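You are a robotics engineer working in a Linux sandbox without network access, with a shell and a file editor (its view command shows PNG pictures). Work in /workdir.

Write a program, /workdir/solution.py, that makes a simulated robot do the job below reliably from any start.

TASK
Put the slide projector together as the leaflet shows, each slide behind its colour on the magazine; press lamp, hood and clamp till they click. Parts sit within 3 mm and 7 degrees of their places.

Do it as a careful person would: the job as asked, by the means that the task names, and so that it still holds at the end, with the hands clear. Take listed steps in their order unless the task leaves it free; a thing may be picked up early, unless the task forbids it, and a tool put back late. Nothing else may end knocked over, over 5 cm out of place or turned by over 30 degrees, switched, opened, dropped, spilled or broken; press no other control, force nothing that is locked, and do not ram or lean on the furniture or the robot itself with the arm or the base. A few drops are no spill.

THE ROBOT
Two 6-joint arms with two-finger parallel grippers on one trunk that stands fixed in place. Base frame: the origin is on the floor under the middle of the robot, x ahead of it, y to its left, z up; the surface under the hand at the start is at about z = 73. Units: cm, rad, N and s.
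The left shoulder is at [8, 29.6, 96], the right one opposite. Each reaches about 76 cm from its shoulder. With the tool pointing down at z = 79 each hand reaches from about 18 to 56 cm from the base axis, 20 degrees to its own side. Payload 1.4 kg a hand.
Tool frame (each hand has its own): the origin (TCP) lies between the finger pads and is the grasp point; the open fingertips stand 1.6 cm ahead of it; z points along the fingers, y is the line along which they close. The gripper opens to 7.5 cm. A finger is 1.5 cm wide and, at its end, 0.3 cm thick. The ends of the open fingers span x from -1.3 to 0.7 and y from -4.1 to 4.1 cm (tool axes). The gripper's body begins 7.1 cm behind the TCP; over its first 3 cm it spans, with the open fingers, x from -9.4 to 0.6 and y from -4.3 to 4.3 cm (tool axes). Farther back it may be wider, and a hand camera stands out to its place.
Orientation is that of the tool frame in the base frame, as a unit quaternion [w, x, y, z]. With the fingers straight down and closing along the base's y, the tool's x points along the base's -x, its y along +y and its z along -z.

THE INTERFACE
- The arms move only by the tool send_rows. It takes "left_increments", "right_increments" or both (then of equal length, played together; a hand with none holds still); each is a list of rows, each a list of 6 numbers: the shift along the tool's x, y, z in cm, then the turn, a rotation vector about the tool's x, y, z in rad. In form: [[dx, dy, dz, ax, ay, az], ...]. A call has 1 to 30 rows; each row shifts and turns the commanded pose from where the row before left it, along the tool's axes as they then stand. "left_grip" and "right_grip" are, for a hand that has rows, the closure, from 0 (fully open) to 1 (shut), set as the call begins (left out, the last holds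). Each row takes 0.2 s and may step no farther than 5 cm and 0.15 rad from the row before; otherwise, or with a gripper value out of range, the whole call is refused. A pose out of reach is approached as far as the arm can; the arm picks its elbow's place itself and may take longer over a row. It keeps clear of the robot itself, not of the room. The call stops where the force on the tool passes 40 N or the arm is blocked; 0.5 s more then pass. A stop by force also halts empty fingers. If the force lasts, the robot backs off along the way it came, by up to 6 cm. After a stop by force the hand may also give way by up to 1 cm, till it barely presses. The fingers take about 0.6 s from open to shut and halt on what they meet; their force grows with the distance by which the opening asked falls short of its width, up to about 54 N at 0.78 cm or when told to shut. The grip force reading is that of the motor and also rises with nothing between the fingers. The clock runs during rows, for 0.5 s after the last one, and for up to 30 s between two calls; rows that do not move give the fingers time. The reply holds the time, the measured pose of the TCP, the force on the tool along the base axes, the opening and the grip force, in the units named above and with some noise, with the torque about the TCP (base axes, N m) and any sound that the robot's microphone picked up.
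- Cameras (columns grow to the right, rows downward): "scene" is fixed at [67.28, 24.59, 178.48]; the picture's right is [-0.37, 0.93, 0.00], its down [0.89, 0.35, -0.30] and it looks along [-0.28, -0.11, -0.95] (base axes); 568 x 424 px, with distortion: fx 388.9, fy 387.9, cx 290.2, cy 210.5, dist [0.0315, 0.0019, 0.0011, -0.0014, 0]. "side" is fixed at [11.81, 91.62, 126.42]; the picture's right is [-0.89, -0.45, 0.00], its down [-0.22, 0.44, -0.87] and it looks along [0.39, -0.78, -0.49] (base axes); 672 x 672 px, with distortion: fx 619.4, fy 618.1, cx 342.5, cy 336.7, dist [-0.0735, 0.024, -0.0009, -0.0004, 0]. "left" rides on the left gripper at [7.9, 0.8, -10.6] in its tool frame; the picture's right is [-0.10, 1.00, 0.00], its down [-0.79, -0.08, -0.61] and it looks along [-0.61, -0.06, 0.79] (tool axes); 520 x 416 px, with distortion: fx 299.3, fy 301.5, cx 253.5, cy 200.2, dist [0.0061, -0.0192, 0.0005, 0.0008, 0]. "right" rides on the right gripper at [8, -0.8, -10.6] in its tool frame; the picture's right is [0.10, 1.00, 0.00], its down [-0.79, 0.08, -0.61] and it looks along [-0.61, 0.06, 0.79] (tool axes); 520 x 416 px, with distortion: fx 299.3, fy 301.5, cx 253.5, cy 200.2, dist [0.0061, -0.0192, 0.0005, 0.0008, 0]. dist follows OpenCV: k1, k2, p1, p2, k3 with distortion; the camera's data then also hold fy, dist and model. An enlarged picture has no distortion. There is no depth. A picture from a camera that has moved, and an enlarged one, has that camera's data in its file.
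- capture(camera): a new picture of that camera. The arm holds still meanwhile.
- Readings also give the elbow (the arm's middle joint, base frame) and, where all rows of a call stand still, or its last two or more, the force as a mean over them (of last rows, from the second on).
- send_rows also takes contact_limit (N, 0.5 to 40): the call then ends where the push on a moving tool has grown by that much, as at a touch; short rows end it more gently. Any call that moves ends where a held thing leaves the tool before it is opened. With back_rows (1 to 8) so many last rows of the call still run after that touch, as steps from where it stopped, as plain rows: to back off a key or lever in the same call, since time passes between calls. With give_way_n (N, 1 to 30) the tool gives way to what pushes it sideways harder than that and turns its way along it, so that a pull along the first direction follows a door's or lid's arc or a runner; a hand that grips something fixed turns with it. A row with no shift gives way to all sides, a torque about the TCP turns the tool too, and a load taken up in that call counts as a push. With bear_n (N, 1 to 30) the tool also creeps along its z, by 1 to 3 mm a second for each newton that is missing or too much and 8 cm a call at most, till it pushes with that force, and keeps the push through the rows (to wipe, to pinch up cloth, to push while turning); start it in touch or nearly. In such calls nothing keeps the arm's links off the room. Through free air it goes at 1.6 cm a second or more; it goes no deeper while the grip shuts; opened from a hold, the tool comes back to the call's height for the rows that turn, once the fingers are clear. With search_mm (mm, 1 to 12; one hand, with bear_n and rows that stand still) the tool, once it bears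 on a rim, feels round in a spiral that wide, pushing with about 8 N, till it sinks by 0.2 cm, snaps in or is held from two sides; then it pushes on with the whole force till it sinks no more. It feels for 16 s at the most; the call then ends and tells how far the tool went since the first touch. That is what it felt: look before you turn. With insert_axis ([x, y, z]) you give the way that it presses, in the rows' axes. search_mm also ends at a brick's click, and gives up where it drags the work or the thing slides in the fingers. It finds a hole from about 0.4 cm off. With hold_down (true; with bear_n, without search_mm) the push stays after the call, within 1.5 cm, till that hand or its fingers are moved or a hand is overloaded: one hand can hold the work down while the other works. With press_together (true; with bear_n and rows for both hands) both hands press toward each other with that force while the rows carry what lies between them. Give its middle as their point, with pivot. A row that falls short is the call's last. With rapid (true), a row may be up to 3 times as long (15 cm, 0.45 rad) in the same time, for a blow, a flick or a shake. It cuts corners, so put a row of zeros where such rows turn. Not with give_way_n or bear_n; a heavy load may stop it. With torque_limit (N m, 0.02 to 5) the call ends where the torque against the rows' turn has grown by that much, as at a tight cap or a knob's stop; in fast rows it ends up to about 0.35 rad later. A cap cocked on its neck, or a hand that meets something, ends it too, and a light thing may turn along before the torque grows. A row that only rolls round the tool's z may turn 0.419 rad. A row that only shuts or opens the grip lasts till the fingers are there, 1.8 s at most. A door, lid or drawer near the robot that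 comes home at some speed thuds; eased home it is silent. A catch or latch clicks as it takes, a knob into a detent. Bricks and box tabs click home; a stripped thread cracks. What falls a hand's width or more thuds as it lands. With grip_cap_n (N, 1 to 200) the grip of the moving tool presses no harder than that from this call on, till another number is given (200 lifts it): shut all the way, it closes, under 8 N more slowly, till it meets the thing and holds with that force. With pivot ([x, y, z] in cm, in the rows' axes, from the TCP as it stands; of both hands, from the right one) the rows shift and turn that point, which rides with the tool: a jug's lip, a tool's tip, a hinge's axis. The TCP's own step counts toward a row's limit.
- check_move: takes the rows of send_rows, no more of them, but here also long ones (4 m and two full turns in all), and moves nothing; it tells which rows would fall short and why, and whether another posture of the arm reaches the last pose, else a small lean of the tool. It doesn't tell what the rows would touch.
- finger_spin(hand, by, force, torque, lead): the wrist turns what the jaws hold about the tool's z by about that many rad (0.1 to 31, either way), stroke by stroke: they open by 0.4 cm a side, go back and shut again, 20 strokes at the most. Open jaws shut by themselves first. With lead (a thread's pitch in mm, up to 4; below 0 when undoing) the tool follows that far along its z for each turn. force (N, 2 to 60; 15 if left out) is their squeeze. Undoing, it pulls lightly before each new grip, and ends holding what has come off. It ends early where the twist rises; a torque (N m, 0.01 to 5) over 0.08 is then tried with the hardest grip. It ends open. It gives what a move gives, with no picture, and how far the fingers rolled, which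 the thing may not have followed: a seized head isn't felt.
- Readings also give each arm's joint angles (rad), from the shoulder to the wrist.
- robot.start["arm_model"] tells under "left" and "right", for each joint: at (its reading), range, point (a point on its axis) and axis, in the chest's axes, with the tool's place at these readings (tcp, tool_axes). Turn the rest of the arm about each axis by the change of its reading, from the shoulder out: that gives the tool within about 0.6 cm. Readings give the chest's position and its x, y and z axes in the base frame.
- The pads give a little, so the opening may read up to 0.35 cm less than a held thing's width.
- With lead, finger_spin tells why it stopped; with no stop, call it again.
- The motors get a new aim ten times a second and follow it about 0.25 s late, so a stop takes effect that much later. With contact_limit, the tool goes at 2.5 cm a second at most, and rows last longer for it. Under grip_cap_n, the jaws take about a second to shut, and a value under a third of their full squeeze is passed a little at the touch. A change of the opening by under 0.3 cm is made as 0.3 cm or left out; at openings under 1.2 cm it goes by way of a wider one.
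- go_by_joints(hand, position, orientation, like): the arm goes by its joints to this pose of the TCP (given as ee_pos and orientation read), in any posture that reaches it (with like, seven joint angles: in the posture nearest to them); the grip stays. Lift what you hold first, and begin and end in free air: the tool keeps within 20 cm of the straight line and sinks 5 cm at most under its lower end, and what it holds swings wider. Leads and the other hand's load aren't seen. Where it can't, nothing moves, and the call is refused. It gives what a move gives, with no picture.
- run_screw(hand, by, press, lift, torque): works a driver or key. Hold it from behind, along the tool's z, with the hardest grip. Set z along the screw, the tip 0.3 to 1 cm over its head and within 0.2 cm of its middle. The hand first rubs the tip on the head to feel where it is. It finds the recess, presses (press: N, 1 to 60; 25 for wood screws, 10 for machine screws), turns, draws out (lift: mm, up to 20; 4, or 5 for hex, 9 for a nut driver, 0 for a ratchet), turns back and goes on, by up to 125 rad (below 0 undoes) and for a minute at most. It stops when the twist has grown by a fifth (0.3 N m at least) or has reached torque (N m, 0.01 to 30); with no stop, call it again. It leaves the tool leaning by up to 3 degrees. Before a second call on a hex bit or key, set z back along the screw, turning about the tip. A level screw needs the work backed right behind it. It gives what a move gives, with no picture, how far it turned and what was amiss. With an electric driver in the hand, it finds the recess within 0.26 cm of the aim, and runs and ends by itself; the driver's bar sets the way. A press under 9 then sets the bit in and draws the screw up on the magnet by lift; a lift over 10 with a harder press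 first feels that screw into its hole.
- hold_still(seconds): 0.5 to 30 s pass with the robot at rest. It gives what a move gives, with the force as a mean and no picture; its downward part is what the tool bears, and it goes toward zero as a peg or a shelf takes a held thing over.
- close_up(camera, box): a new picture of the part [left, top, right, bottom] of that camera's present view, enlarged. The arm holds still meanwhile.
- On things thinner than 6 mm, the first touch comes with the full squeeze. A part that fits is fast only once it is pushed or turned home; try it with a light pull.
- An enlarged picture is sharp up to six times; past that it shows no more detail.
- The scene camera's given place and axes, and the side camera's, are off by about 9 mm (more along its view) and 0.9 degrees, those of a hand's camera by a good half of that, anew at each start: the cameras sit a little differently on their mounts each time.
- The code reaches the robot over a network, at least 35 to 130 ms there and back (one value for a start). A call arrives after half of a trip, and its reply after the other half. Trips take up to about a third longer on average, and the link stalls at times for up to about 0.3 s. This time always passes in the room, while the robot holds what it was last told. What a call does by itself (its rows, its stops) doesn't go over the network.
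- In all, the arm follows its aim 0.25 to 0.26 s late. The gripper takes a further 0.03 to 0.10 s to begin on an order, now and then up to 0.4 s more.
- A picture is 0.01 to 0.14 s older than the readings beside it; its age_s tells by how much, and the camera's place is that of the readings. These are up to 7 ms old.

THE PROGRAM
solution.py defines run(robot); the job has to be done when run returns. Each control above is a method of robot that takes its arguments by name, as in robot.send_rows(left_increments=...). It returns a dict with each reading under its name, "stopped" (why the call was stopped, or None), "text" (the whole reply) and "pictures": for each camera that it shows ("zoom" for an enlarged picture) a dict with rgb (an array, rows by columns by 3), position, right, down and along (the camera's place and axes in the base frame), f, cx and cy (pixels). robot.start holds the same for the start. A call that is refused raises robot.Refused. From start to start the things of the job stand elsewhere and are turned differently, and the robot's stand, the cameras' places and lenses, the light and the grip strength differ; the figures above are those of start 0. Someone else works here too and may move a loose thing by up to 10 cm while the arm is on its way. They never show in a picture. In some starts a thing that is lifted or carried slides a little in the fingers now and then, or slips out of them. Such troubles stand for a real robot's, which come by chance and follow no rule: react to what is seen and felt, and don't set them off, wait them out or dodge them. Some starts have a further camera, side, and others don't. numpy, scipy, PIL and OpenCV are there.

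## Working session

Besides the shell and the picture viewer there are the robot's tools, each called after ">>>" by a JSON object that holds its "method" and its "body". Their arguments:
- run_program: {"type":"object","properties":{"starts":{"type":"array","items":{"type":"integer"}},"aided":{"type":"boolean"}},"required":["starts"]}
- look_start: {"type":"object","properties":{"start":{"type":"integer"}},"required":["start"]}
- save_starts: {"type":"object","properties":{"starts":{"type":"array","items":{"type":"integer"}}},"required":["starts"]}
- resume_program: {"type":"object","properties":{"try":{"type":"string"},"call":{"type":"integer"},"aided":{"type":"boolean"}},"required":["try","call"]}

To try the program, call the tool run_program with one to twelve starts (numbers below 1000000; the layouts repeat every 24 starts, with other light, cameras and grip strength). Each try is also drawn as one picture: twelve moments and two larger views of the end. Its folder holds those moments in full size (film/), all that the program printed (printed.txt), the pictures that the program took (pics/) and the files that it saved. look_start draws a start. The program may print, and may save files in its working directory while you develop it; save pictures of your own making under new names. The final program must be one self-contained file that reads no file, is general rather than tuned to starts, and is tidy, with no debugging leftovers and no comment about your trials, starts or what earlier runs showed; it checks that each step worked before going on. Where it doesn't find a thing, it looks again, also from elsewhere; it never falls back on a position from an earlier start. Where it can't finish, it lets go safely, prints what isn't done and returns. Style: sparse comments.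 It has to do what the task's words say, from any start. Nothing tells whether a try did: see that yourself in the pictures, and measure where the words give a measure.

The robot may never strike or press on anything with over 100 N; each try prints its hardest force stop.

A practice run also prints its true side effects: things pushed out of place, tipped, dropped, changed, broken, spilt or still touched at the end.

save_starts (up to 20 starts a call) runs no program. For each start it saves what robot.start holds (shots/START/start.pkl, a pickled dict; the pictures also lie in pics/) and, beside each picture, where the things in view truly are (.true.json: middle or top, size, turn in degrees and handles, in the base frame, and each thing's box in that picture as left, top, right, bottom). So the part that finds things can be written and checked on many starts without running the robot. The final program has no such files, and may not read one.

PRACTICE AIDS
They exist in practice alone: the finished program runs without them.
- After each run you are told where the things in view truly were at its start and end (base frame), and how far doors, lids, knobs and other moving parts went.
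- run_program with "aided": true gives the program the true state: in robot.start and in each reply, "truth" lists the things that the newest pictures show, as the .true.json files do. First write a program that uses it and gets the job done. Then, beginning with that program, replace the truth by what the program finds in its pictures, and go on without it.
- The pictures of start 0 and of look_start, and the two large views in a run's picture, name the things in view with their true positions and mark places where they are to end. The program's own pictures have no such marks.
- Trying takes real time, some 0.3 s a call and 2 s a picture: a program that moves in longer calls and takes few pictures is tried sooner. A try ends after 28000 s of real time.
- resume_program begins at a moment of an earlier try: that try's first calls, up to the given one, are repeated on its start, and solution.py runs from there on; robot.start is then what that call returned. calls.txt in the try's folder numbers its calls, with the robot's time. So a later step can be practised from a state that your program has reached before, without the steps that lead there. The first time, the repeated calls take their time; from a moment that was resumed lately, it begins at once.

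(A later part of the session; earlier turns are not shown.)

```bash
cd /workdir; ls runs/005_start0/pics/*.png; cat > mont.py <<'EOF'
import sys,cv2,numpy as np
# usage: mont.py out cols [flip] files...
out=sys.argv[1]; cols=int(sys.argv[2]); fs=sys.argv[3:]
flip=False; scale=1.0
while fs[0].startswith('-'):
    if fs[0]=='-f': flip=True
    else: scale=float(fs[0][2:])
    fs=fs[1:]
ims=[cv2.imread(f) for f in fs]
if flip: ims=[i[::-1,::-1].copy() for i in ims]
if scale!=1: ims=[cv2.resize(i,None,fx=scale,fy=scale,interpolation=cv2.INTER_AREA if scale<1 else cv2.INTER_CUBIC) for i in ims]
for i,f in zip(ims,fs): cv2.putText(i,f.split('/')[-1][:-4],(3,12),0,.4,(0,255,255),1)
H=max(i.shape[0] for i in ims);W=max(i.shape[1] for i in ims)
rows=-(-len(ims)//cols)
M=np.zeros((H*rows,W*cols,3),np.uint8)
for k,i in enumerate(ims): M[k//cols*H:k//cols*H+i.shape[0],k%cols*W:k%cols*W+i.shape[1]]=i
cv2.imwrite(out,M)
EOF
python3 mont.py v/a.png 3 -f $(ls runs/005_start0/pics/*zoom.png | head -8)
```

```text
runs/005_start0/pics/000_left.png
runs/005_start0/pics/000_right.png
runs/005_start0/pics/000_scene.png
runs/005_start0/pics/000_side.png
runs/005_start0/pics/002_left.png
runs/005_start0/pics/003_zoom.png
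runs/005_start0/pics/004_zoom.png
runs/005_start0/pics/005_zoom.png
runs/005_start0/pics/006_zoom.png
runs/005_start0/pics/008_left.png
runs/005_start0/pics/009_zoom.png
runs/005_start0/pics/010_zoom.png
runs/005_start0/pics/011_zoom.png
runs/005_start0/pics/012_zoom.png
runs/005_start0/pics/016_scene.png
runs/005_start0/pics/017_zoom.png
runs/005_start0/pics/018_zoom.png
runs/005_start0/pics/019_zoom.png
runs/005_start0/pics/020_side.png
runs/005_start0/pics/021_zoom.png
runs/005_start0/pics/022_zoom.png
runs/005_start0/pics/023_zoom.png
runs/005_start0/pics/024_right.png
runs/005_start0/pics/025_zoom.png
runs/005_start0/pics/026_zoom.png
runs/005_start0/pics/027_zoom.png
runs/005_start0/pics/028_zoom.png
```

View /workdir/v/a.png

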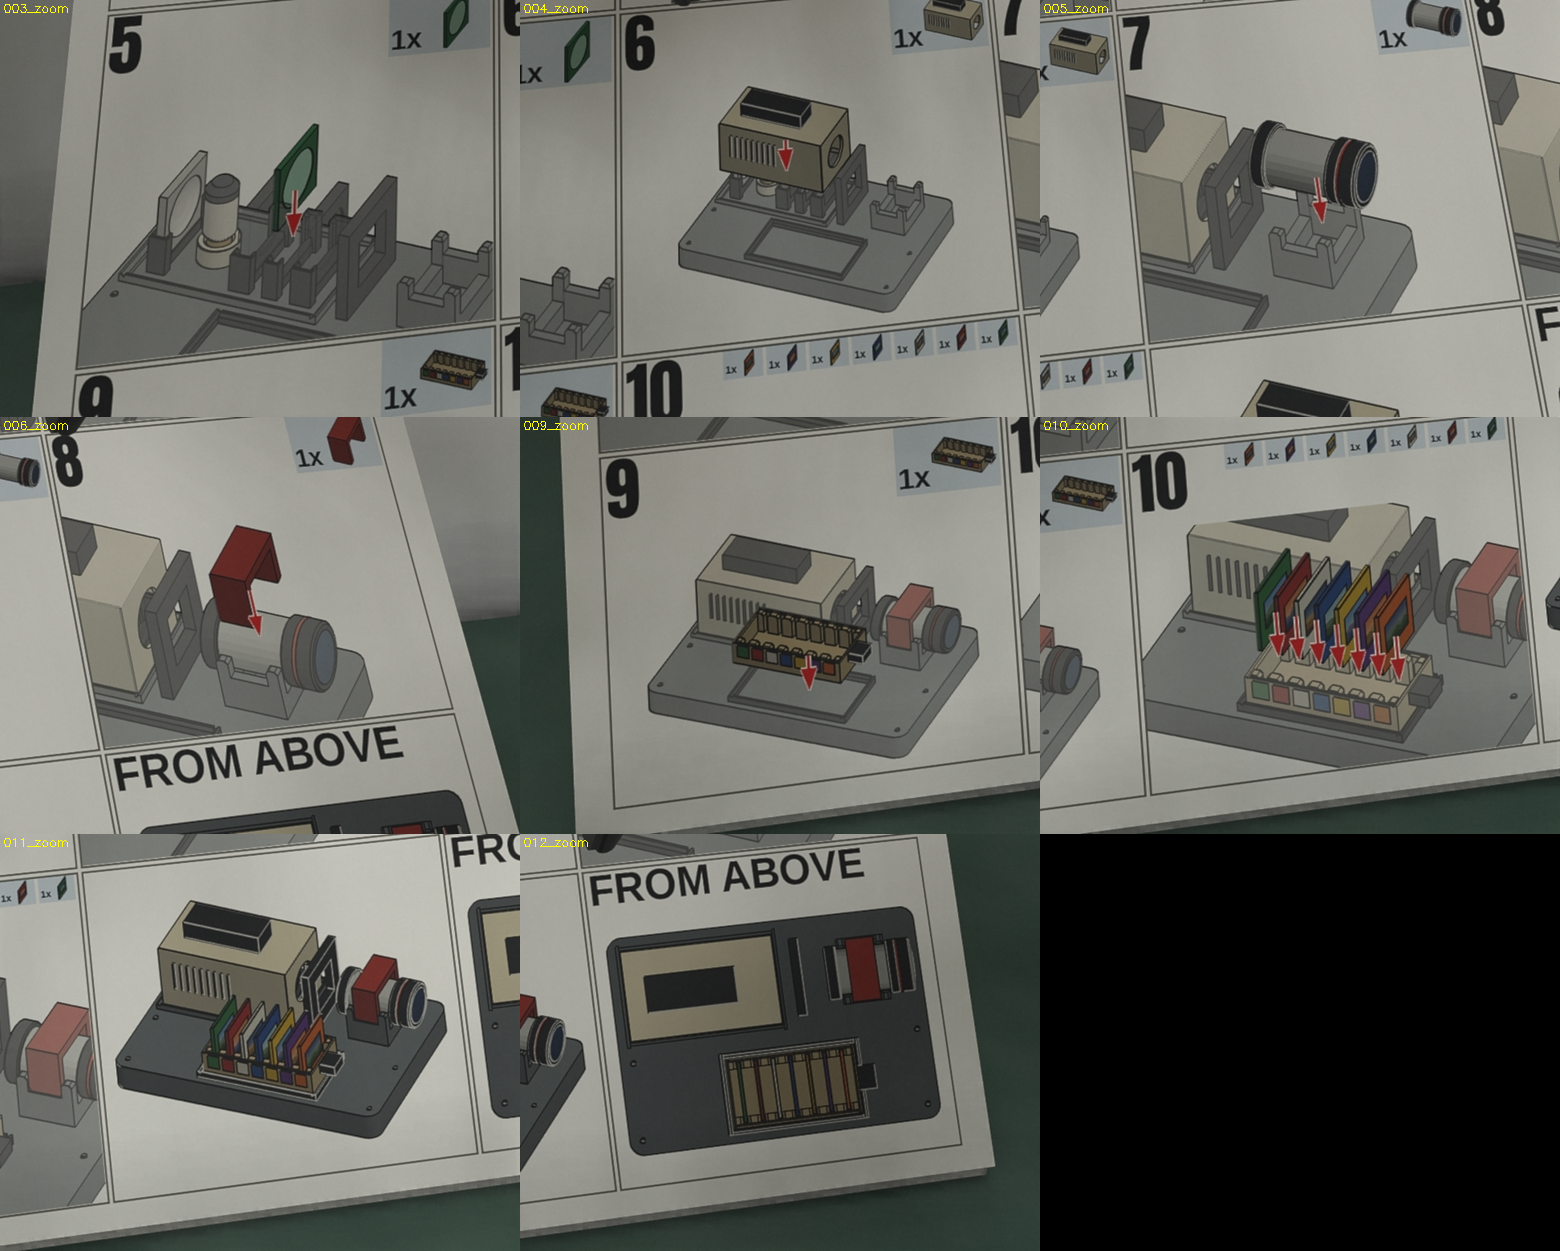

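```bash
cd /workdir; P=runs/005_start0/pics; python3 mont.py v/a.png 3 $P/017_zoom.png $P/018_zoom.png $P/019_zoom.png $P/021_zoom.png $P/022_zoom.png $P/023_zoom.png;  python3 mont.py v/b.png 2 -f $P/025_zoom.png $P/026_zoom.png $P/027_zoom.png $P/028_zoom.png; python3 mont.py v/c.png 3 $(for s in 12 13 14 15 16 17 18 19 20 21 22 23; do echo shots/$s/pics/000_scene.png; done)
```

```text
(no output)
```

View /workdir/v/a.png

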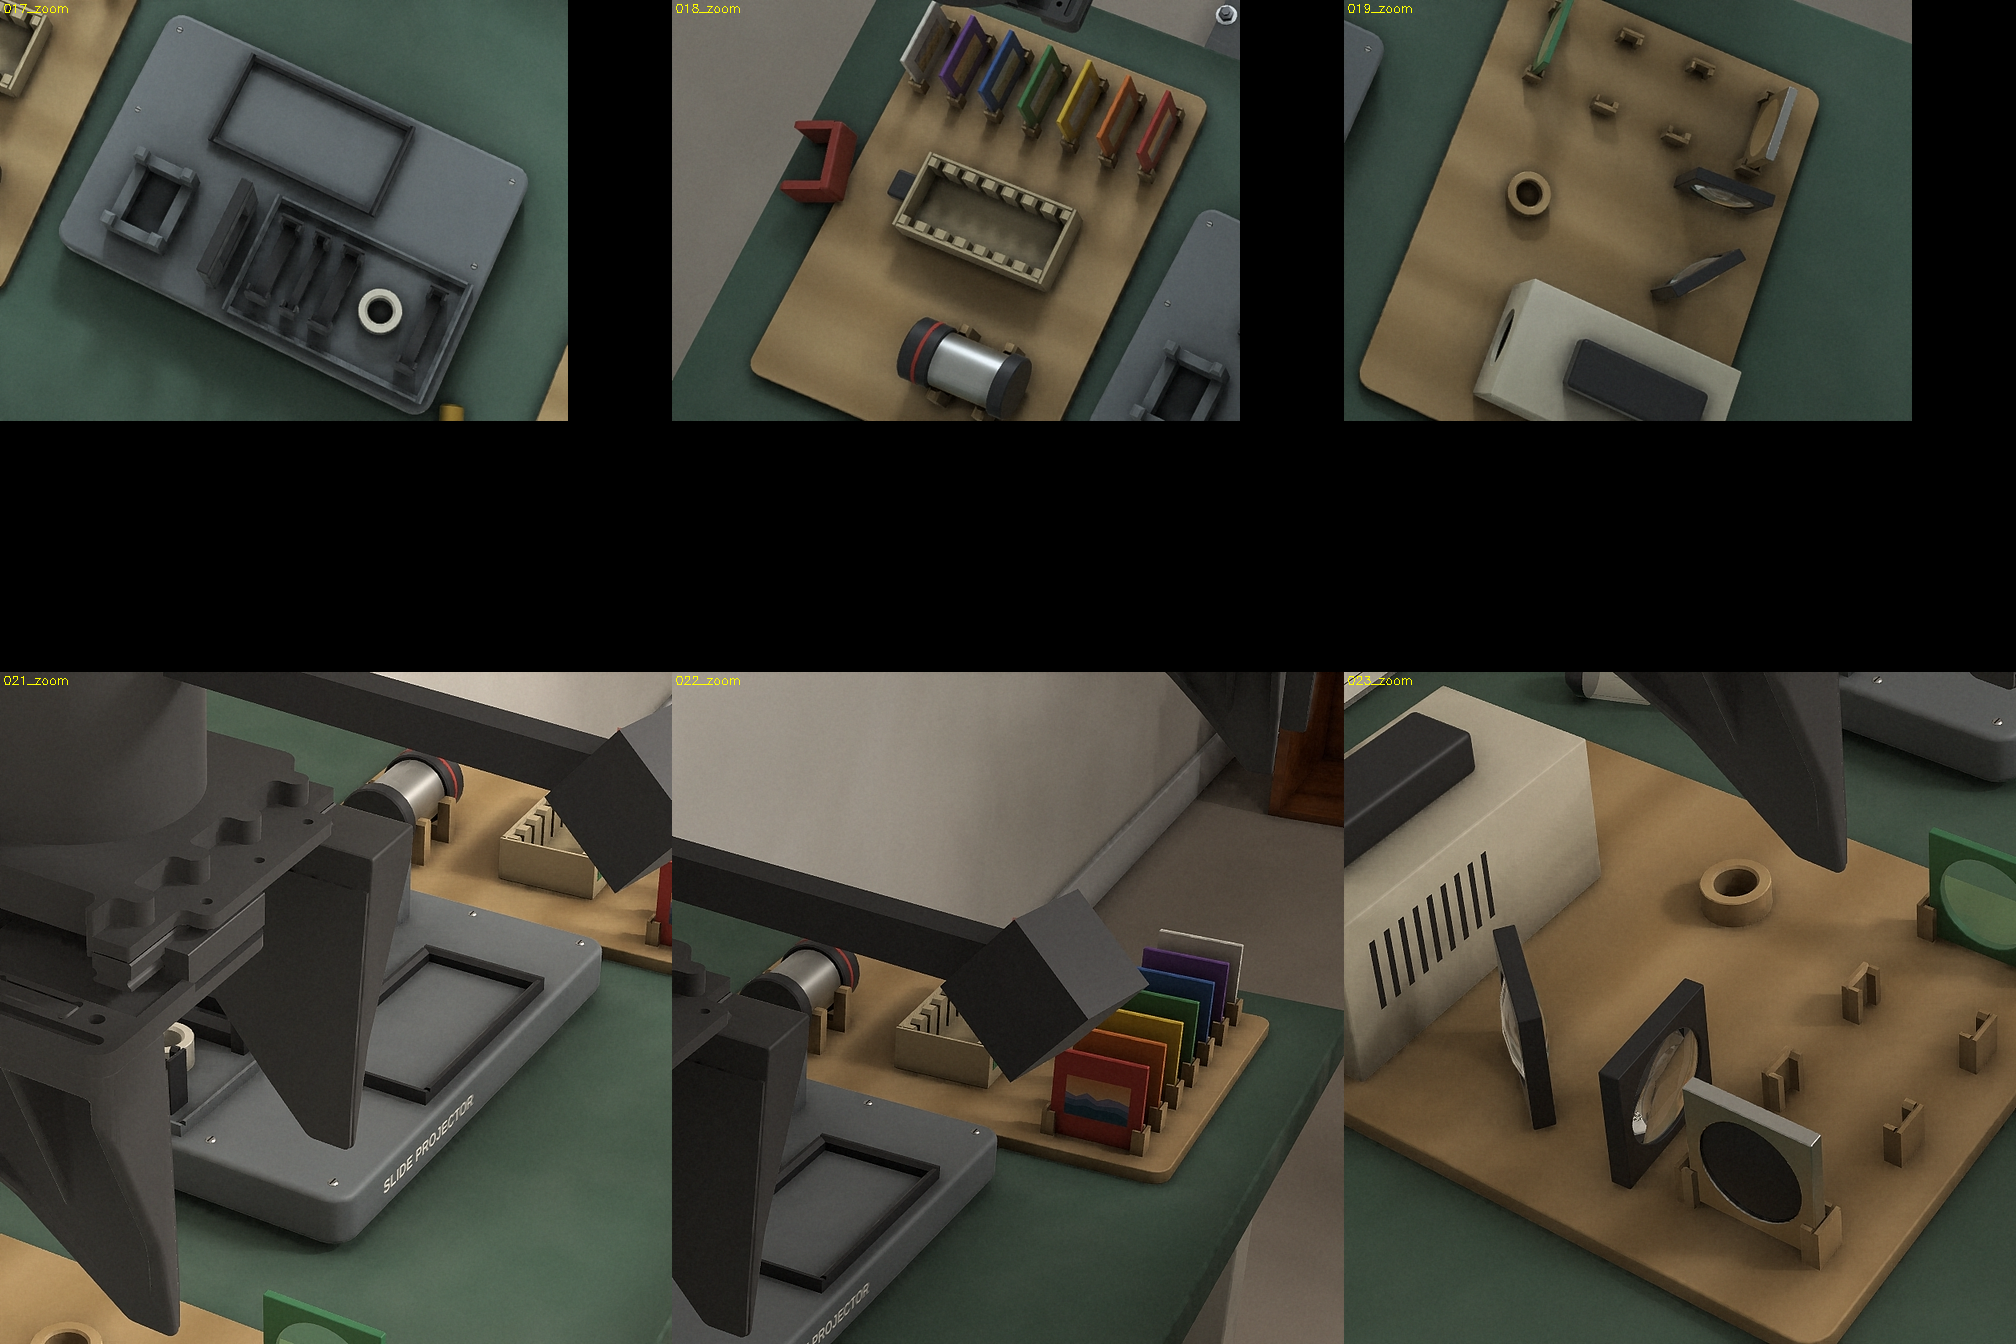

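View /workdir/v/b.png

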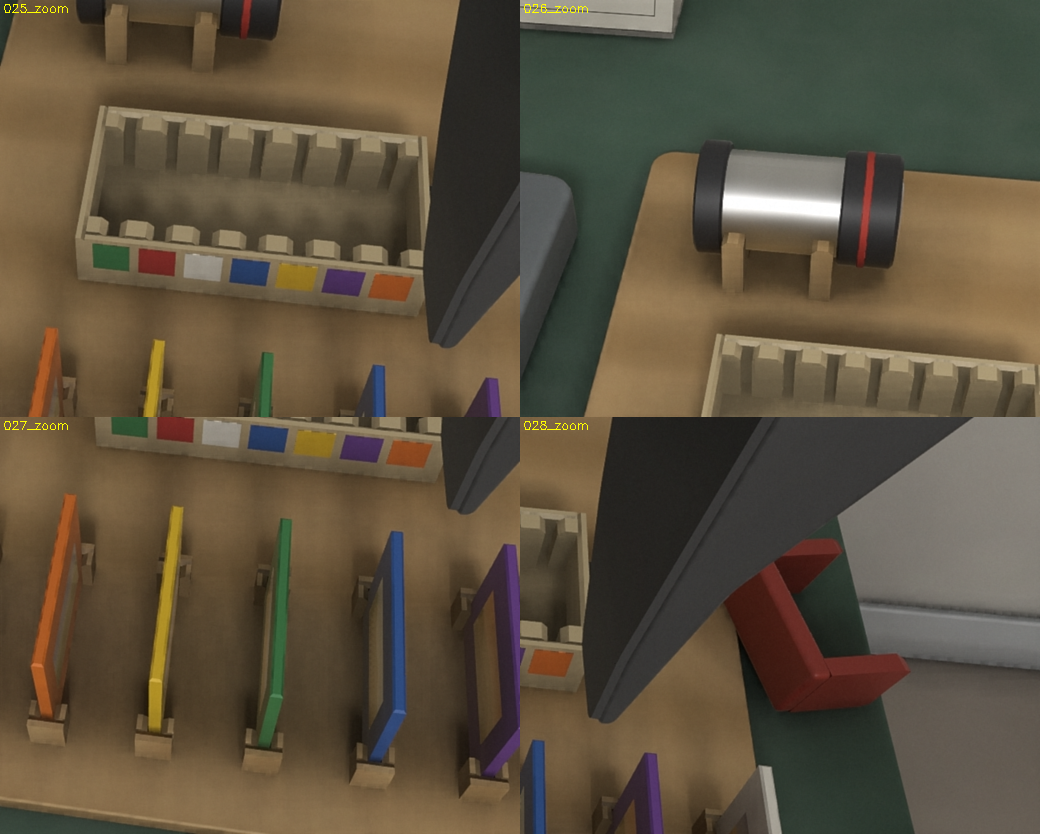

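View /workdir/v/c.png

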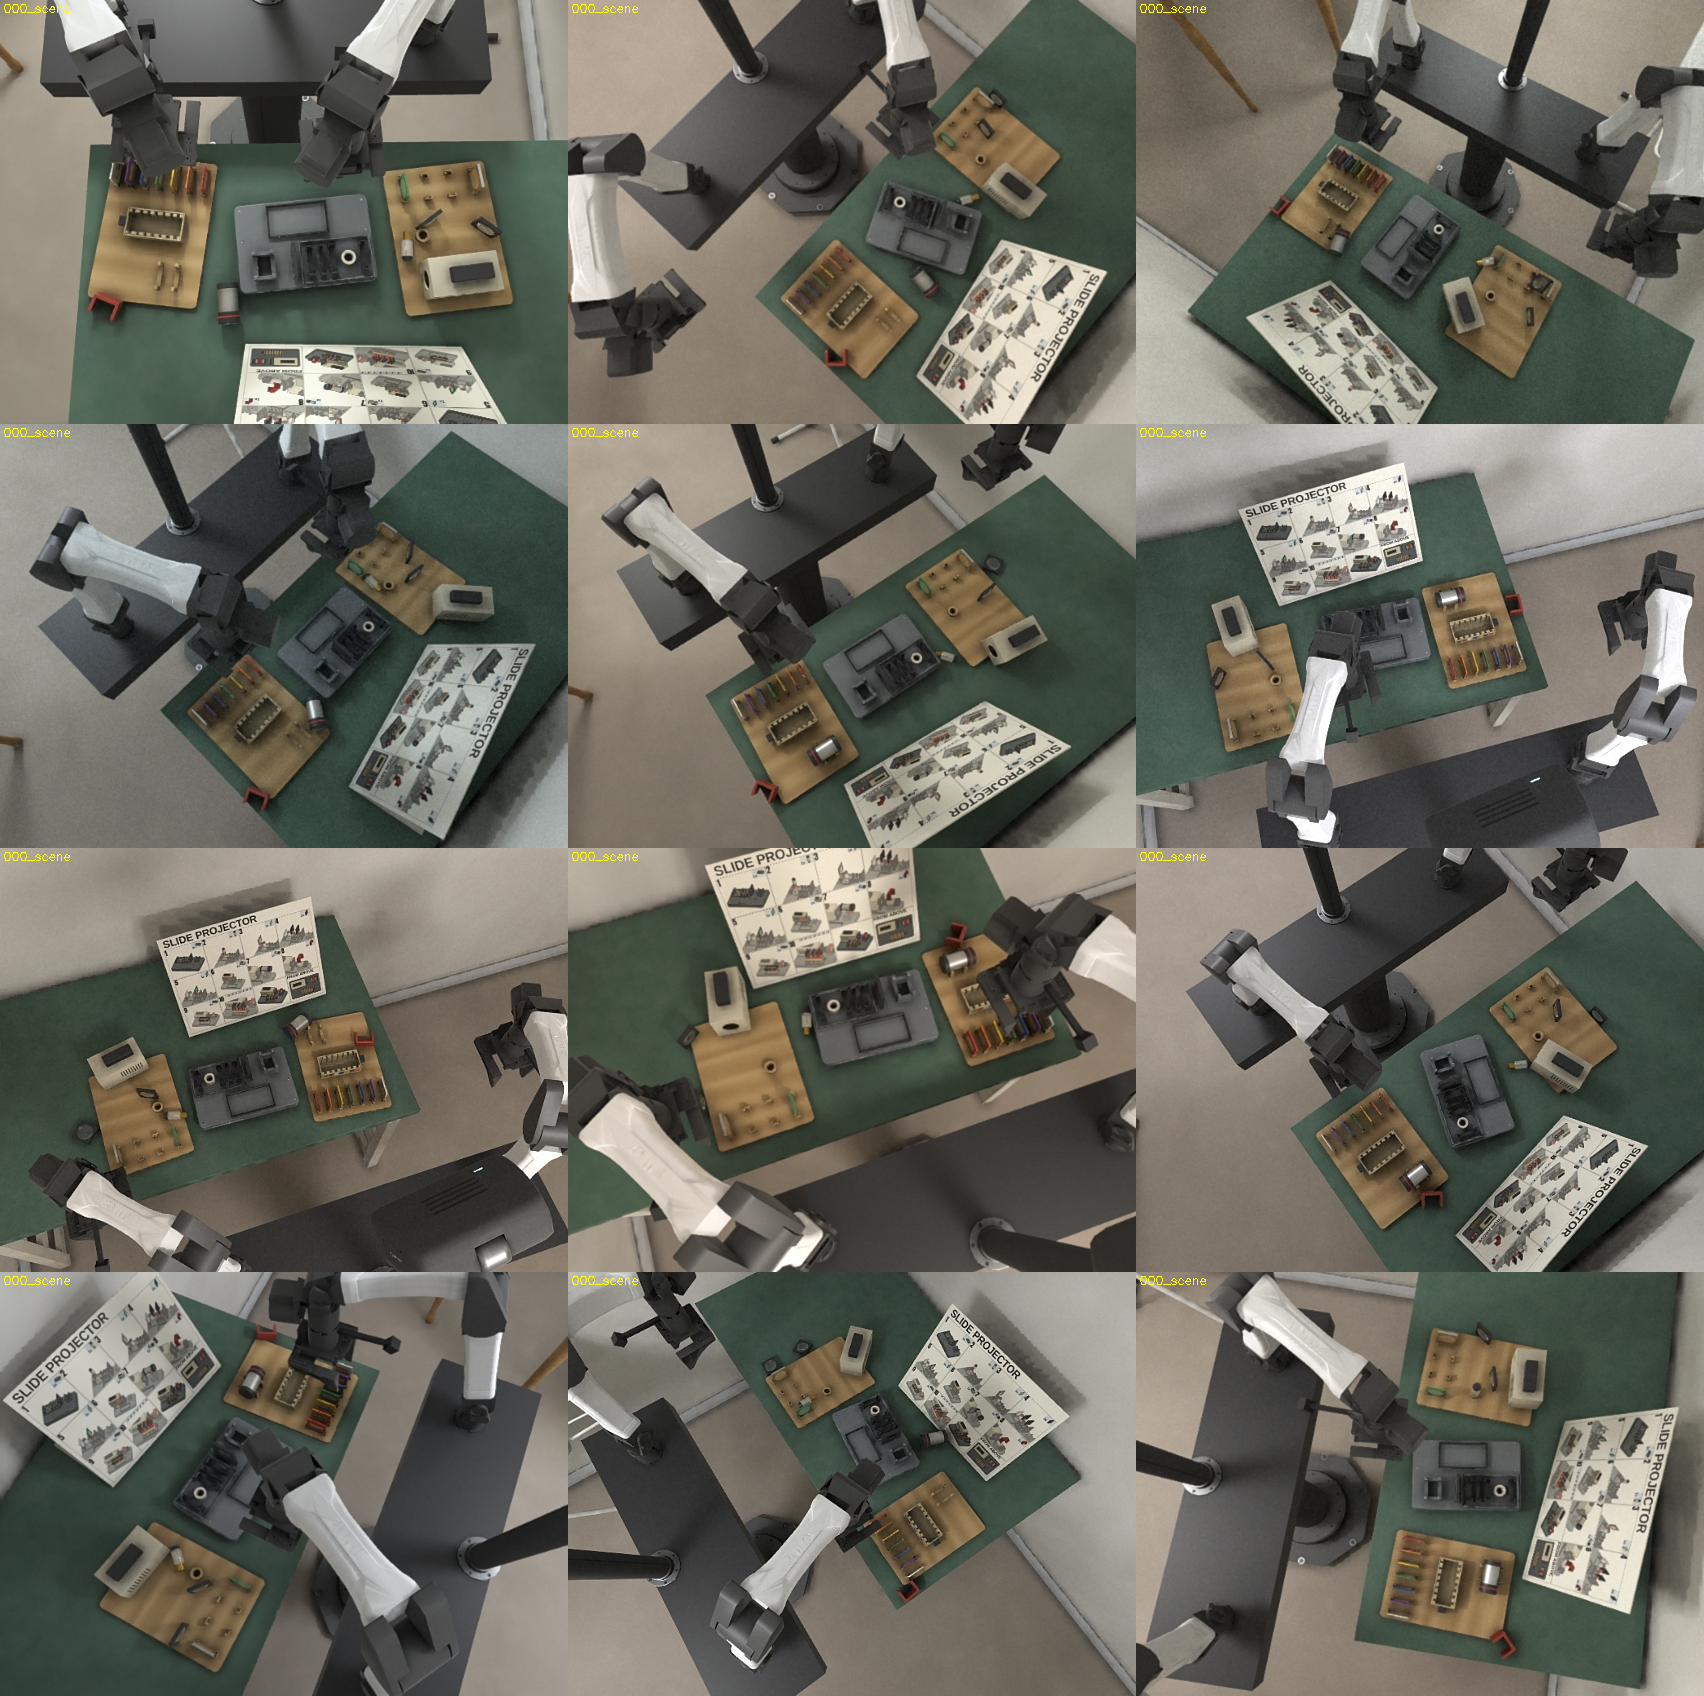

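```bash
cd /workdir; mkdir -p src
cat > src/kin.py <<'EOF'
import numpy as np
from scipy.spatial.transform import Rotation as Rot

EX, EY, EZ = np.eye(3)


def unit(v):
    v = np.asarray(v, float)
    return v / np.linalg.norm(v, axis=-1, keepdims=True)


def rot(axis, angle=1.0):
    return Rot.from_rotvec(np.asarray(axis, float) * angle).as_matrix()


def rotvec(R):
    return Rot.from_matrix(R[..., :3, :3]).as_rotvec()


def frame(R=np.eye(3), p=(0, 0, 0)):
    T = np.eye(4)
    T[:3, :3], T[:3, 3] = R, p
    return T


def shift(x, y=None, z=None):
    return frame(p=x if y is None else (x, y, z))


def turn(axis, angle):
    return frame(rot(axis, angle))


def inv(T):
    return frame(T[:3, :3].T, -T[:3, :3].T @ T[:3, 3])


def apply(T, P):
    return np.asarray(P, float) @ T[:3, :3].T + T[:3, 3]


def wrap(a):
    return (a + np.pi) % (2 * np.pi) - np.pi


class Kinematics:
    """Closed-form model of one arm, with its sizes taken from the robot's own description."""

    def __init__(self, model, chest):
        keep = [0, 1, 3, 4, 5, 6]
        self.at = np.array(model['at'])[keep]
        self.range = np.array(model['range'])[keep]
        self.point = np.array(model['point'])[keep] + chest
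        self.axis = unit(np.array(model['axis'])[keep])
        R = Rot.from_matrix(np.array(model['tool_axes']).T).as_matrix()
        self.tool = frame(R, np.array(model['tcp']) + chest)
        P, A = self.point, self.axis
        self.base = np.array([P[0, 0], P[0, 1], P[1, 2]])
        out = np.cross(A[1], EZ)
        self.azimuth = np.arctan2(out[1], out[0])
        self.spin = np.sign(A[0, 2])
        self.r0 = (P[1] - self.base) @ out
        upper, fore = P[2] - P[1], P[3] - P[2]
        self.l1, self.l2 = np.hypot(upper @ out, upper[2]), np.hypot(fore @ out, fore[2])
        link = np.cross(A[4], A[3])
        link *= np.sign(link @ R[:, 2])
        self.l3 = (P[4] - P[3]) @ link
        self.wrist = apply(inv(self.tool), P[3] + self.l3 * link)
        self.zero = np.zeros(6)
        self.sign = np.array([self.spin, 1, 1, 1, np.sign(A[4] @ np.cross(link, A[1])), np.sign(A[5] @ R[:, 2])])
        self.zero = self.at - self._angles(self.tool[None])[0][0]

    def _angles(self, T):
        R, W = T[:, :3, :3], T[:, :3, 3] + T[:, :3, :3] @ self.wrist - self.base
        az = np.arctan2(W[:, 1], W[:, 0])
        out = np.stack([np.cos(az), np.sin(az), 0 * az], 1)
        side = np.cross(EZ, out)
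        z = R[:, :, 2]
        pitch = np.arctan2((z * out).sum(1), z[:, 2]) % (2 * np.pi)
        lean = np.arcsin(np.clip((z * side).sum(1), -1, 1))
        ahead = np.cos(pitch)[:, None] * out - np.sin(pitch)[:, None] * EZ
        roll = np.arctan2((np.cross(ahead, R[:, :, 0]) * z).sum(1), (ahead * R[:, :, 0]).sum(1))
        r = np.hypot(W[:, 0], W[:, 1]) - self.r0 - self.l3 * np.sin(pitch)
        h = W[:, 2] - self.l3 * np.cos(pitch)
        d = np.hypot(r, h)
        bend = np.arccos(np.clip((d * d - self.l1 ** 2 - self.l2 ** 2) / (2 * self.l1 * self.l2), -1, 1))
        first = np.arctan2(r, h) - np.arctan2(self.l2 * np.sin(bend), self.l1 + self.l2 * np.cos(bend))
        q = np.stack([az, first, bend, pitch - first - bend, lean, roll], 1) * self.sign + self.zero
        return q, self.l1 + self.l2 - d

    def solve(self, T):
        """Joint angles of poses, the reach left over (cm) and the distance from the nearest joint stop (rad)."""
        q, spare = self._angles(T.reshape(-1, 4, 4))
        free = np.minimum(q - self.range[:, 0], self.range[:, 1] - q).min(1)
        return (q, spare, free) if T.ndim == 3 else (q[0], spare[0], free[0])

    def chain(self, q):
        T, out = np.eye(4), []
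        for a, p, d in zip(self.axis, self.point, np.asarray(q) - self.at):
            R = rot(a, d)
            T = T @ frame(R, p - R @ p)
            out.append(T)
        return out

    def forward(self, q):
        return self.chain(q)[-1] @ self.tool
EOF
python3 - <<'EOF'
import sys,pickle; sys.path.insert(0,'/workdir/src')
from kin import *
for s in (0,3,17):
  d=pickle.load(open(f'/workdir/shots/{s}/start.pkl','rb'))
  for h in ('left','right'):
    K=Kinematics(d['arm_model'][h],np.array(d['chest position']))
    print(K.base,K.r0,K.l1,K.l2,K.l3,K.wrist,K.zero,K.sign)
    rng=np.random.default_rng(0)
    e=[]
    for i in range(100):
        q=K.at+rng.uniform(-.3,.3,6)
        e.append(K.solve(K.forward(q))[0]-q)
    print(np.abs(e).max(0))
EOF
```

```text
[ 6.01 29.99 96.01] 1.9964934330199435 26.396867199037626 25.22183286601232 7.396844117599033 [-4.39917530e+00  4.33669112e-03 -1.66345094e+01] [ 1.45957569e-04 -2.71282703e-04  2.40368791e-01 -2.40178166e-01
  1.57084206e+00 -1.49579485e-05] [-1.  1.  1.  1.  1. -1.]
[4.44516476e-05 3.26435903e-05 8.42182377e-05 7.06492794e-05
 4.95042842e-05 4.57350142e-05]
[  6.01 -30.01  96.01] 2.005512408171782 26.402732444808148 25.224048029130213 7.39723915699198 [-4.40075040e+00 -7.91015547e-04 -1.66262963e+01] [-8.87335732e-05  1.72830979e-04  2.39588700e-01 -2.39807279e-01
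  1.57090535e+00 -1.60132699e-04] [ 1.  1.  1.  1. -1.  1.]
[3.18516730e-05 5.48297137e-05 1.12653988e-04 5.01578013e-05
 3.02667436e-05 3.68250909e-05]
[ 5.99 30.01 96.01] 1.9980432296597417 26.39775360105144 25.225861203252524 7.399458814073753 [-4.40189307e+00 -3.54022074e-03 -1.66281623e+01] [-2.75797751e-04 -8.23765940e-05  2.40353978e-01 -2.40303656e-01
  1.57074799e+00 -3.01302015e-04] [-1.  1.  1.  1.  1. -1.]
[1.15475378e-04 1.50870052e-04 1.86404948e-04 6.27858346e-05
 1.81439670e-04 1.05331171e-04]
[  5.99 -29.99  96.01] 1.996015569314371 26.403117239894527 25.221490758781187 7.398685747176462 [-4.39949880e+00  6.69786762e-03 -1.66313467e+01] [-5.84838575e-05 -2.57182363e-04  2.40449572e-01 -2.40181814e-01
  1.57088498e+00 -1.52763723e-04] [ 1.  1.  1.  1. -1.  1.]
[4.00785825e-05 5.68700763e-05 1.29251593e-04 7.09342172e-05
 6.55806655e-05 4.48013763e-05]
[ 6.   30.02 96.  ] 2.0035139692929103 26.395700295970446 25.222422534989015 7.400409884491172 [-4.40324757e+00 -5.90838751e-03 -1.66332876e+01] [-1.69832053e-04 -4.25614529e-05  2.40438897e-01 -2.40472799e-01
  1.57089598e+00 -2.19190755e-05] [-1.  1.  1.  1.  1. -1.]
[6.35438973e-05 6.60204685e-05 8.70823643e-05 3.67887648e-05
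 9.53971394e-05 6.59214333e-05]
[  6.   -29.98  96.  ] 1.9969892079873435 26.395541037251547 25.22798606187273 7.400611768770387 [-4.40269042e+00 -1.83543814e-04 -1.66248519e+01] [ 1.42146436e-05 -1.09751500e-04  2.40272906e-01 -2.40138001e-01
  1.57086627e+00 -4.44379684e-05] [ 1.  1.  1.  1. -1.  1.]
[1.02147439e-04 5.32484788e-05 1.08326492e-04 8.57918118e-05
 9.54053555e-05 1.01356955e-04]
```

```bash
cd /workdir; cat > src/exp_base.py <<'EOF'

import pickle, time

class Logged:
    def __init__(self, robot):
        self.robot, self.start, self.Refused, self.log = robot, robot.start, robot.Refused, []
        self.add('start', {}, robot.start)
    def add(self, name, args, r):
        d = {k: v for k, v in r.items() if k != 'pictures'}
        d['pictures'] = {c: {k: v for k, v in p.items() if k != 'rgb'} for c, p in r.get('pictures', {}).items()}
        self.log.append((name, args, d))
        with open('log.pkl', 'ab') as f:
            pickle.dump(self.log[-1], f)
    def __getattr__(self, name):
        def call(**k):
            r = getattr(self.robot, name)(**k)
            self.add(name, k, r)
            return r
        return call

DOWN = np.diag([-1., 1, -1])
def pose(r, h):
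    q = r[h + '_orientation']
    return frame(Rot.from_quat([q[1], q[2], q[3], q[0]]).as_matrix(), r[h + '_ee_pos'])

def rows_to(A, B, step=4.0, ang=0.14):
    rv = rotvec(A[:3, :3].T @ B[:3, :3]); d = B[:3, 3] - A[:3, 3]
    n = int(max(1, np.ceil(np.linalg.norm(d) / step), np.ceil(np.linalg.norm(rv) / ang)))
    return [list((A[:3, :3] @ rot(rv, i / n)).T @ d / n) + list(rv / n) for i in range(n)]

class X:
    def __init__(s, robot):
        s.robot = Logged(robot); s.r = robot.start
        s.K = {h: Kinematics(s.r['arm_model'][h], np.array(s.r['chest position'])) for h in ('left', 'right')}
    def pose(s, h): return pose(s.r, h)
    def rows(s, h, rows, grip=None, **k):
        if grip is not None: k[h + '_grip'] = grip
        s.r = s.robot.send_rows(**{h + '_increments': rows}, **k)
        return s.r
    def go(s, h, T, step=4.0, ang=.14, **k):
        rows = rows_to(s.pose(h), T, step, ang)
        for i in range(0, len(rows), 30): s.rows(h, rows[i:i + 30], **k)
        return s.r
    def show(s, h, tag=''):
        r = s.r
        print(tag, r['clock'], r[h + '_ee_pos'], np.round(np.degrees(rotvec(s.pose(h)[:3, :3] @ DOWN.T)), 1), 'F', r[h + '_wrist_force'], 'op', r[h + '_opening'], r[h + '_grasp_force'], r['stopped'])
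    def cap(s, c):
        return s.robot.capture(camera=c)['pictures'][c]
    def zoom(s, cam, pic, P, w):
        d = np.array(P) - pic['position']; z = d @ pic['along']
        u = np.array([pic['cx'] + pic['f'] * (d @ pic['right']) / z, pic['cy'] + pic['f'] * (d @ pic['down']) / z])
        H, W = pic['rgb'].shape[:2]; h = w * H / W
        x0 = int(np.clip(u[0] - w / 2, 0, W - w)); y0 = int(np.clip(u[1] - h / 2, 0, H - h))
        return s.robot.close_up(camera=cam, box=[x0, y0, int(x0 + w), int(y0 + h)])
def tool(p, yaw=0, tilt=0, az=0):
    R = rot(EZ, np.radians(az)) @ rot(EY, -np.radians(tilt)) @ rot(EZ, np.radians(yaw - az)) @ DOWN
    return frame(R, p)
EOF
cat > e1.py <<'EOF'
def run(robot):
    x = X(robot); h = 'left'
    x.go(h, tool([34, 26, 88])); x.show(h, 'go')
    print(x.r['text'])
    for i in range(3):
        x.rows(h, [[0] * 6]); x.show(h, 'zero')
    for ax in range(3):
        for st in (.05, -.05, .2, -.2):
            for i in range(5 if abs(st) < .1 else 3):
                row = [0.] * 6; row[ax] = st
                x.rows(h, [row]); x.show(h, f'ax{ax} {st}')
    for g in (0, .3, .6, .8, .9, .95, 1):
        x.rows(h, [[0] * 6], grip=g); x.show(h, f'grip {g}')
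        if g in (0, .6, 1):
            x.cap(h); x.robot.close_up(camera=h, box=[130, 80, 390, 288])
    x.go(h, tool([34, 26, 76.5])); x.show(h, 'low')
    for i in range(14):
        x.rows(h, [[0, 0, .3, 0, 0, 0], [0] * 6, [0] * 6]); x.show(h, 'press')
    print(x.r['text'])
    x.rows(h, [[0, 0, -3, 0, 0, 0]]); x.show(h, 'up')
    x.rows(h, [[0, 0, .5, 0, 0, 0]] * 10, contact_limit=4); x.show(h, 'touch'); print(x.r['text'])
    x.rows(h, [[0] * 6] * 10, bear_n=20); x.show(h, 'bear'); print(x.r['text'])
    x.rows(h, [[0] * 6] * 3); x.show(h, 'after')
    x.rows(h, [[0, 0, -3, 0, 0, 0]] * 3); x.show(h, 'up')
EOF
cat src/kin.py src/exp_base.py e1.py > solution.py
```

```text
(no output)
```

>>> {"method": "run_program", "body": {"starts": [0]}}

```text
start 0: the program ran to its end; ended at 72 s after 85 calls; force stops 0; side effects: none; picture: runs/006_start0/film.png
truly, at the start (base frame, cm): slide projector middle [50.6, 14.5, 77.8], turned -94.0 degrees; lamp mirror middle [39.3, 53.4, 76.3], turned -93.0 degrees; condenser middle [49.9, 51.7, 76.3], turned 49.0 degrees; heat filter middle [38.6, 38.4, 76.3], turned -93.0 degrees; condenser middle [44.2, 51.8, 76.3], turned 1.0 degrees; projection lens middle [57.4, -8.5, 76.3], turned -91.0 degrees; slide magazine middle [47.4, -12.6, 75.1], turned -91.0 degrees; green slide middle [37.4, -12.2, 76.3], turned -91.0 degrees; red slide middle [37.5, -3.2, 76.3], turned -91.0 degrees; white slide middle [37.3, -21.2, 76.3], turned -91.0 degrees; blue slide middle [37.4, -15.2, 76.3], turned -91.0 degrees; yellow slide middle [37.5, -9.2, 76.3], turned -91.0 degrees; purple slide middle [37.4, -18.2, 76.3], turned -91.0 degrees; orange slide middle [37.5, -6.2, 76.3], turned -91.0 degrees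; projector lamp middle [61.5, 29.6, 74.1], turned 106.0 degrees; lamp hood middle [58.4, 47.9, 78.1], turned -93.0 degrees
truly, at the end (base frame, cm): slide projector middle [50.6, 14.5, 77.8], turned -94.0 degrees; lamp mirror middle [39.3, 53.4, 76.3], turned -93.0 degrees; condenser middle [49.9, 51.7, 76.3], turned 49.0 degrees; heat filter middle [38.6, 38.4, 76.3], turned -93.0 degrees; condenser middle [44.2, 51.8, 76.3], turned 1.0 degrees; projection lens middle [57.4, -8.5, 76.3], turned -91.0 degrees; slide magazine middle [47.4, -12.6, 75.1], turned -91.0 degrees; green slide middle [37.4, -12.2, 76.3], turned -91.0 degrees; red slide middle [37.5, -3.2, 76.3], turned -91.0 degrees; white slide middle [37.3, -21.2, 76.3], turned -91.0 degrees; blue slide middle [37.4, -15.2, 76.3], turned -91.0 degrees; yellow slide middle [37.5, -9.2, 76.3], turned -91.0 degrees; purple slide middle [37.4, -18.2, 76.3], turned -91.0 degrees; orange slide middle [37.5, -6.2, 76.3], turned -91.0 degrees; projector lamp middle [61.5, 29.6, 74.1], turned 106.0 degrees; lamp hood middle [58.4, 47.9, 78.1], turned -93.0 degrees
the tool's z of: [2.269, -1.92]
chest position: [-0.01, -0.02, 96.01]
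chest axes: [[1.0, 0.0, 0.0002], [0.0, 1.0, 0.0001], [-0.0002, -0.0001, 1.0]]
up 65.4 [33.91, 25.96, 75.08] [0.2 0.7 0.1] F [1.3, -0.7, -1.4] op 0.0 41.7 None
touch 66.8 [34.14, 25.9, 74.49] [ 0.1 -0.2  0. ] F [0.2, -0.6, -0.2] op 0.0 41.7 stopped in row 4 (left hand): the force on the tool changed by as much as was asked; the commanded pose now lies on the row's line, as far along as the tool got
clock: 66.8
left_ee_pos: [34.14, 25.9, 74.49]
left_orientation: [0.002, 0.0, 1.0, 0.001]
left_wrist_force: [0.2, -0.6, -0.2]
left_moment: [0.0, -0.02, 0.02]
left_opening: 0.0
left_grasp_force: 41.7
left_joint angles: [0.126, 0.586, 0.0, 2.103, 0.447, 1.573, 0.127]
left_elbow: [22.49, 27.92, 118.01]
right_ee_pos: [32.1, -9.11, 95.99]
right_orientation: [0.001, -0.001, 1.0, -0.002]
right_wrist_force: [0.1, -0.4, 0.4]
right_moment: [0.05, -0.02, 0.0]
right_opening: 7.49
right_grasp_force: 0.1
right_joint angles: [0.602, 0.379, 0.0, 1.45, 1.312, 1.574, 0.6]
right_elbow: [15.69, -23.27, 120.51]
left joints allow a turn about the tool's z of: [2.269, -1.92]
chest position: [0.01, -0.01, 96.01]
chest axes: [[1.0, 0.0, 0.0], [0.0, 1.0, 0.0], [0.0, 0.0, 1.0]]
stopped in row 4 (left hand): the force on the tool changed by as much as was asked; the commanded pose now lies on the row's line, as far along as the tool got
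bear 69.3 [34.17, 25.95, 74.34] [0.  0.6 0.1] F [-0.3, 2.8, 20.3] op 0.0 41.7 None
clock: 69.3
left_ee_pos: [34.17, 25.95, 74.34]
left_orientation: [-0.005, -0.001, 1.0, 0.0]
left_wrist_force: [-0.3, 2.8, 20.3]
left_mean force: [-1.63, 0.9, 15.64]
left_moment: [0.03, -0.11, 0.03]
left_opening: 0.0
left_grasp_force: 41.7
left_joint angles: [0.124, 0.602, 0.0, 2.087, 0.463, 1.569, 0.126]
left_elbow: [22.78, 27.9, 117.7]
right_ee_pos: [32.1, -9.12, 95.99]
right_orientation: [0.001, -0.001, 1.0, -0.002]
right_wrist_force: [0.4, -0.2, -1.0]
right_mean force: [0.16, -0.05, -0.15]
right_moment: [-0.04, 0.02, -0.02]
right_opening: 7.49
right_grasp_force: 0.1
right_joint angles: [0.602, 0.379, 0.0, 1.45, 1.312, 1.574, 0.6]
right_elbow: [15.69, -23.27, 120.51]
left joints allow a turn about the tool's z of: [2.269, -1.92]
chest position: [-0.01, -0.02, 96.01]
chest axes: [[1.0, 0.0, 0.0003], [0.0, 1.0, 0.0001], [-0.0003, -0.0001, 1.0]]
after 70.5 [34.15, 25.93, 74.34] [0.  0.6 0.1] F [-1.2, 1.1, 20.1] op 0.0 40.8 None
up 71.7 [34.09, 26.03, 80.67] [-0.1  0.1  0.1] F [0.9, 0.6, -0.6] op 0.0 41.7 None
```

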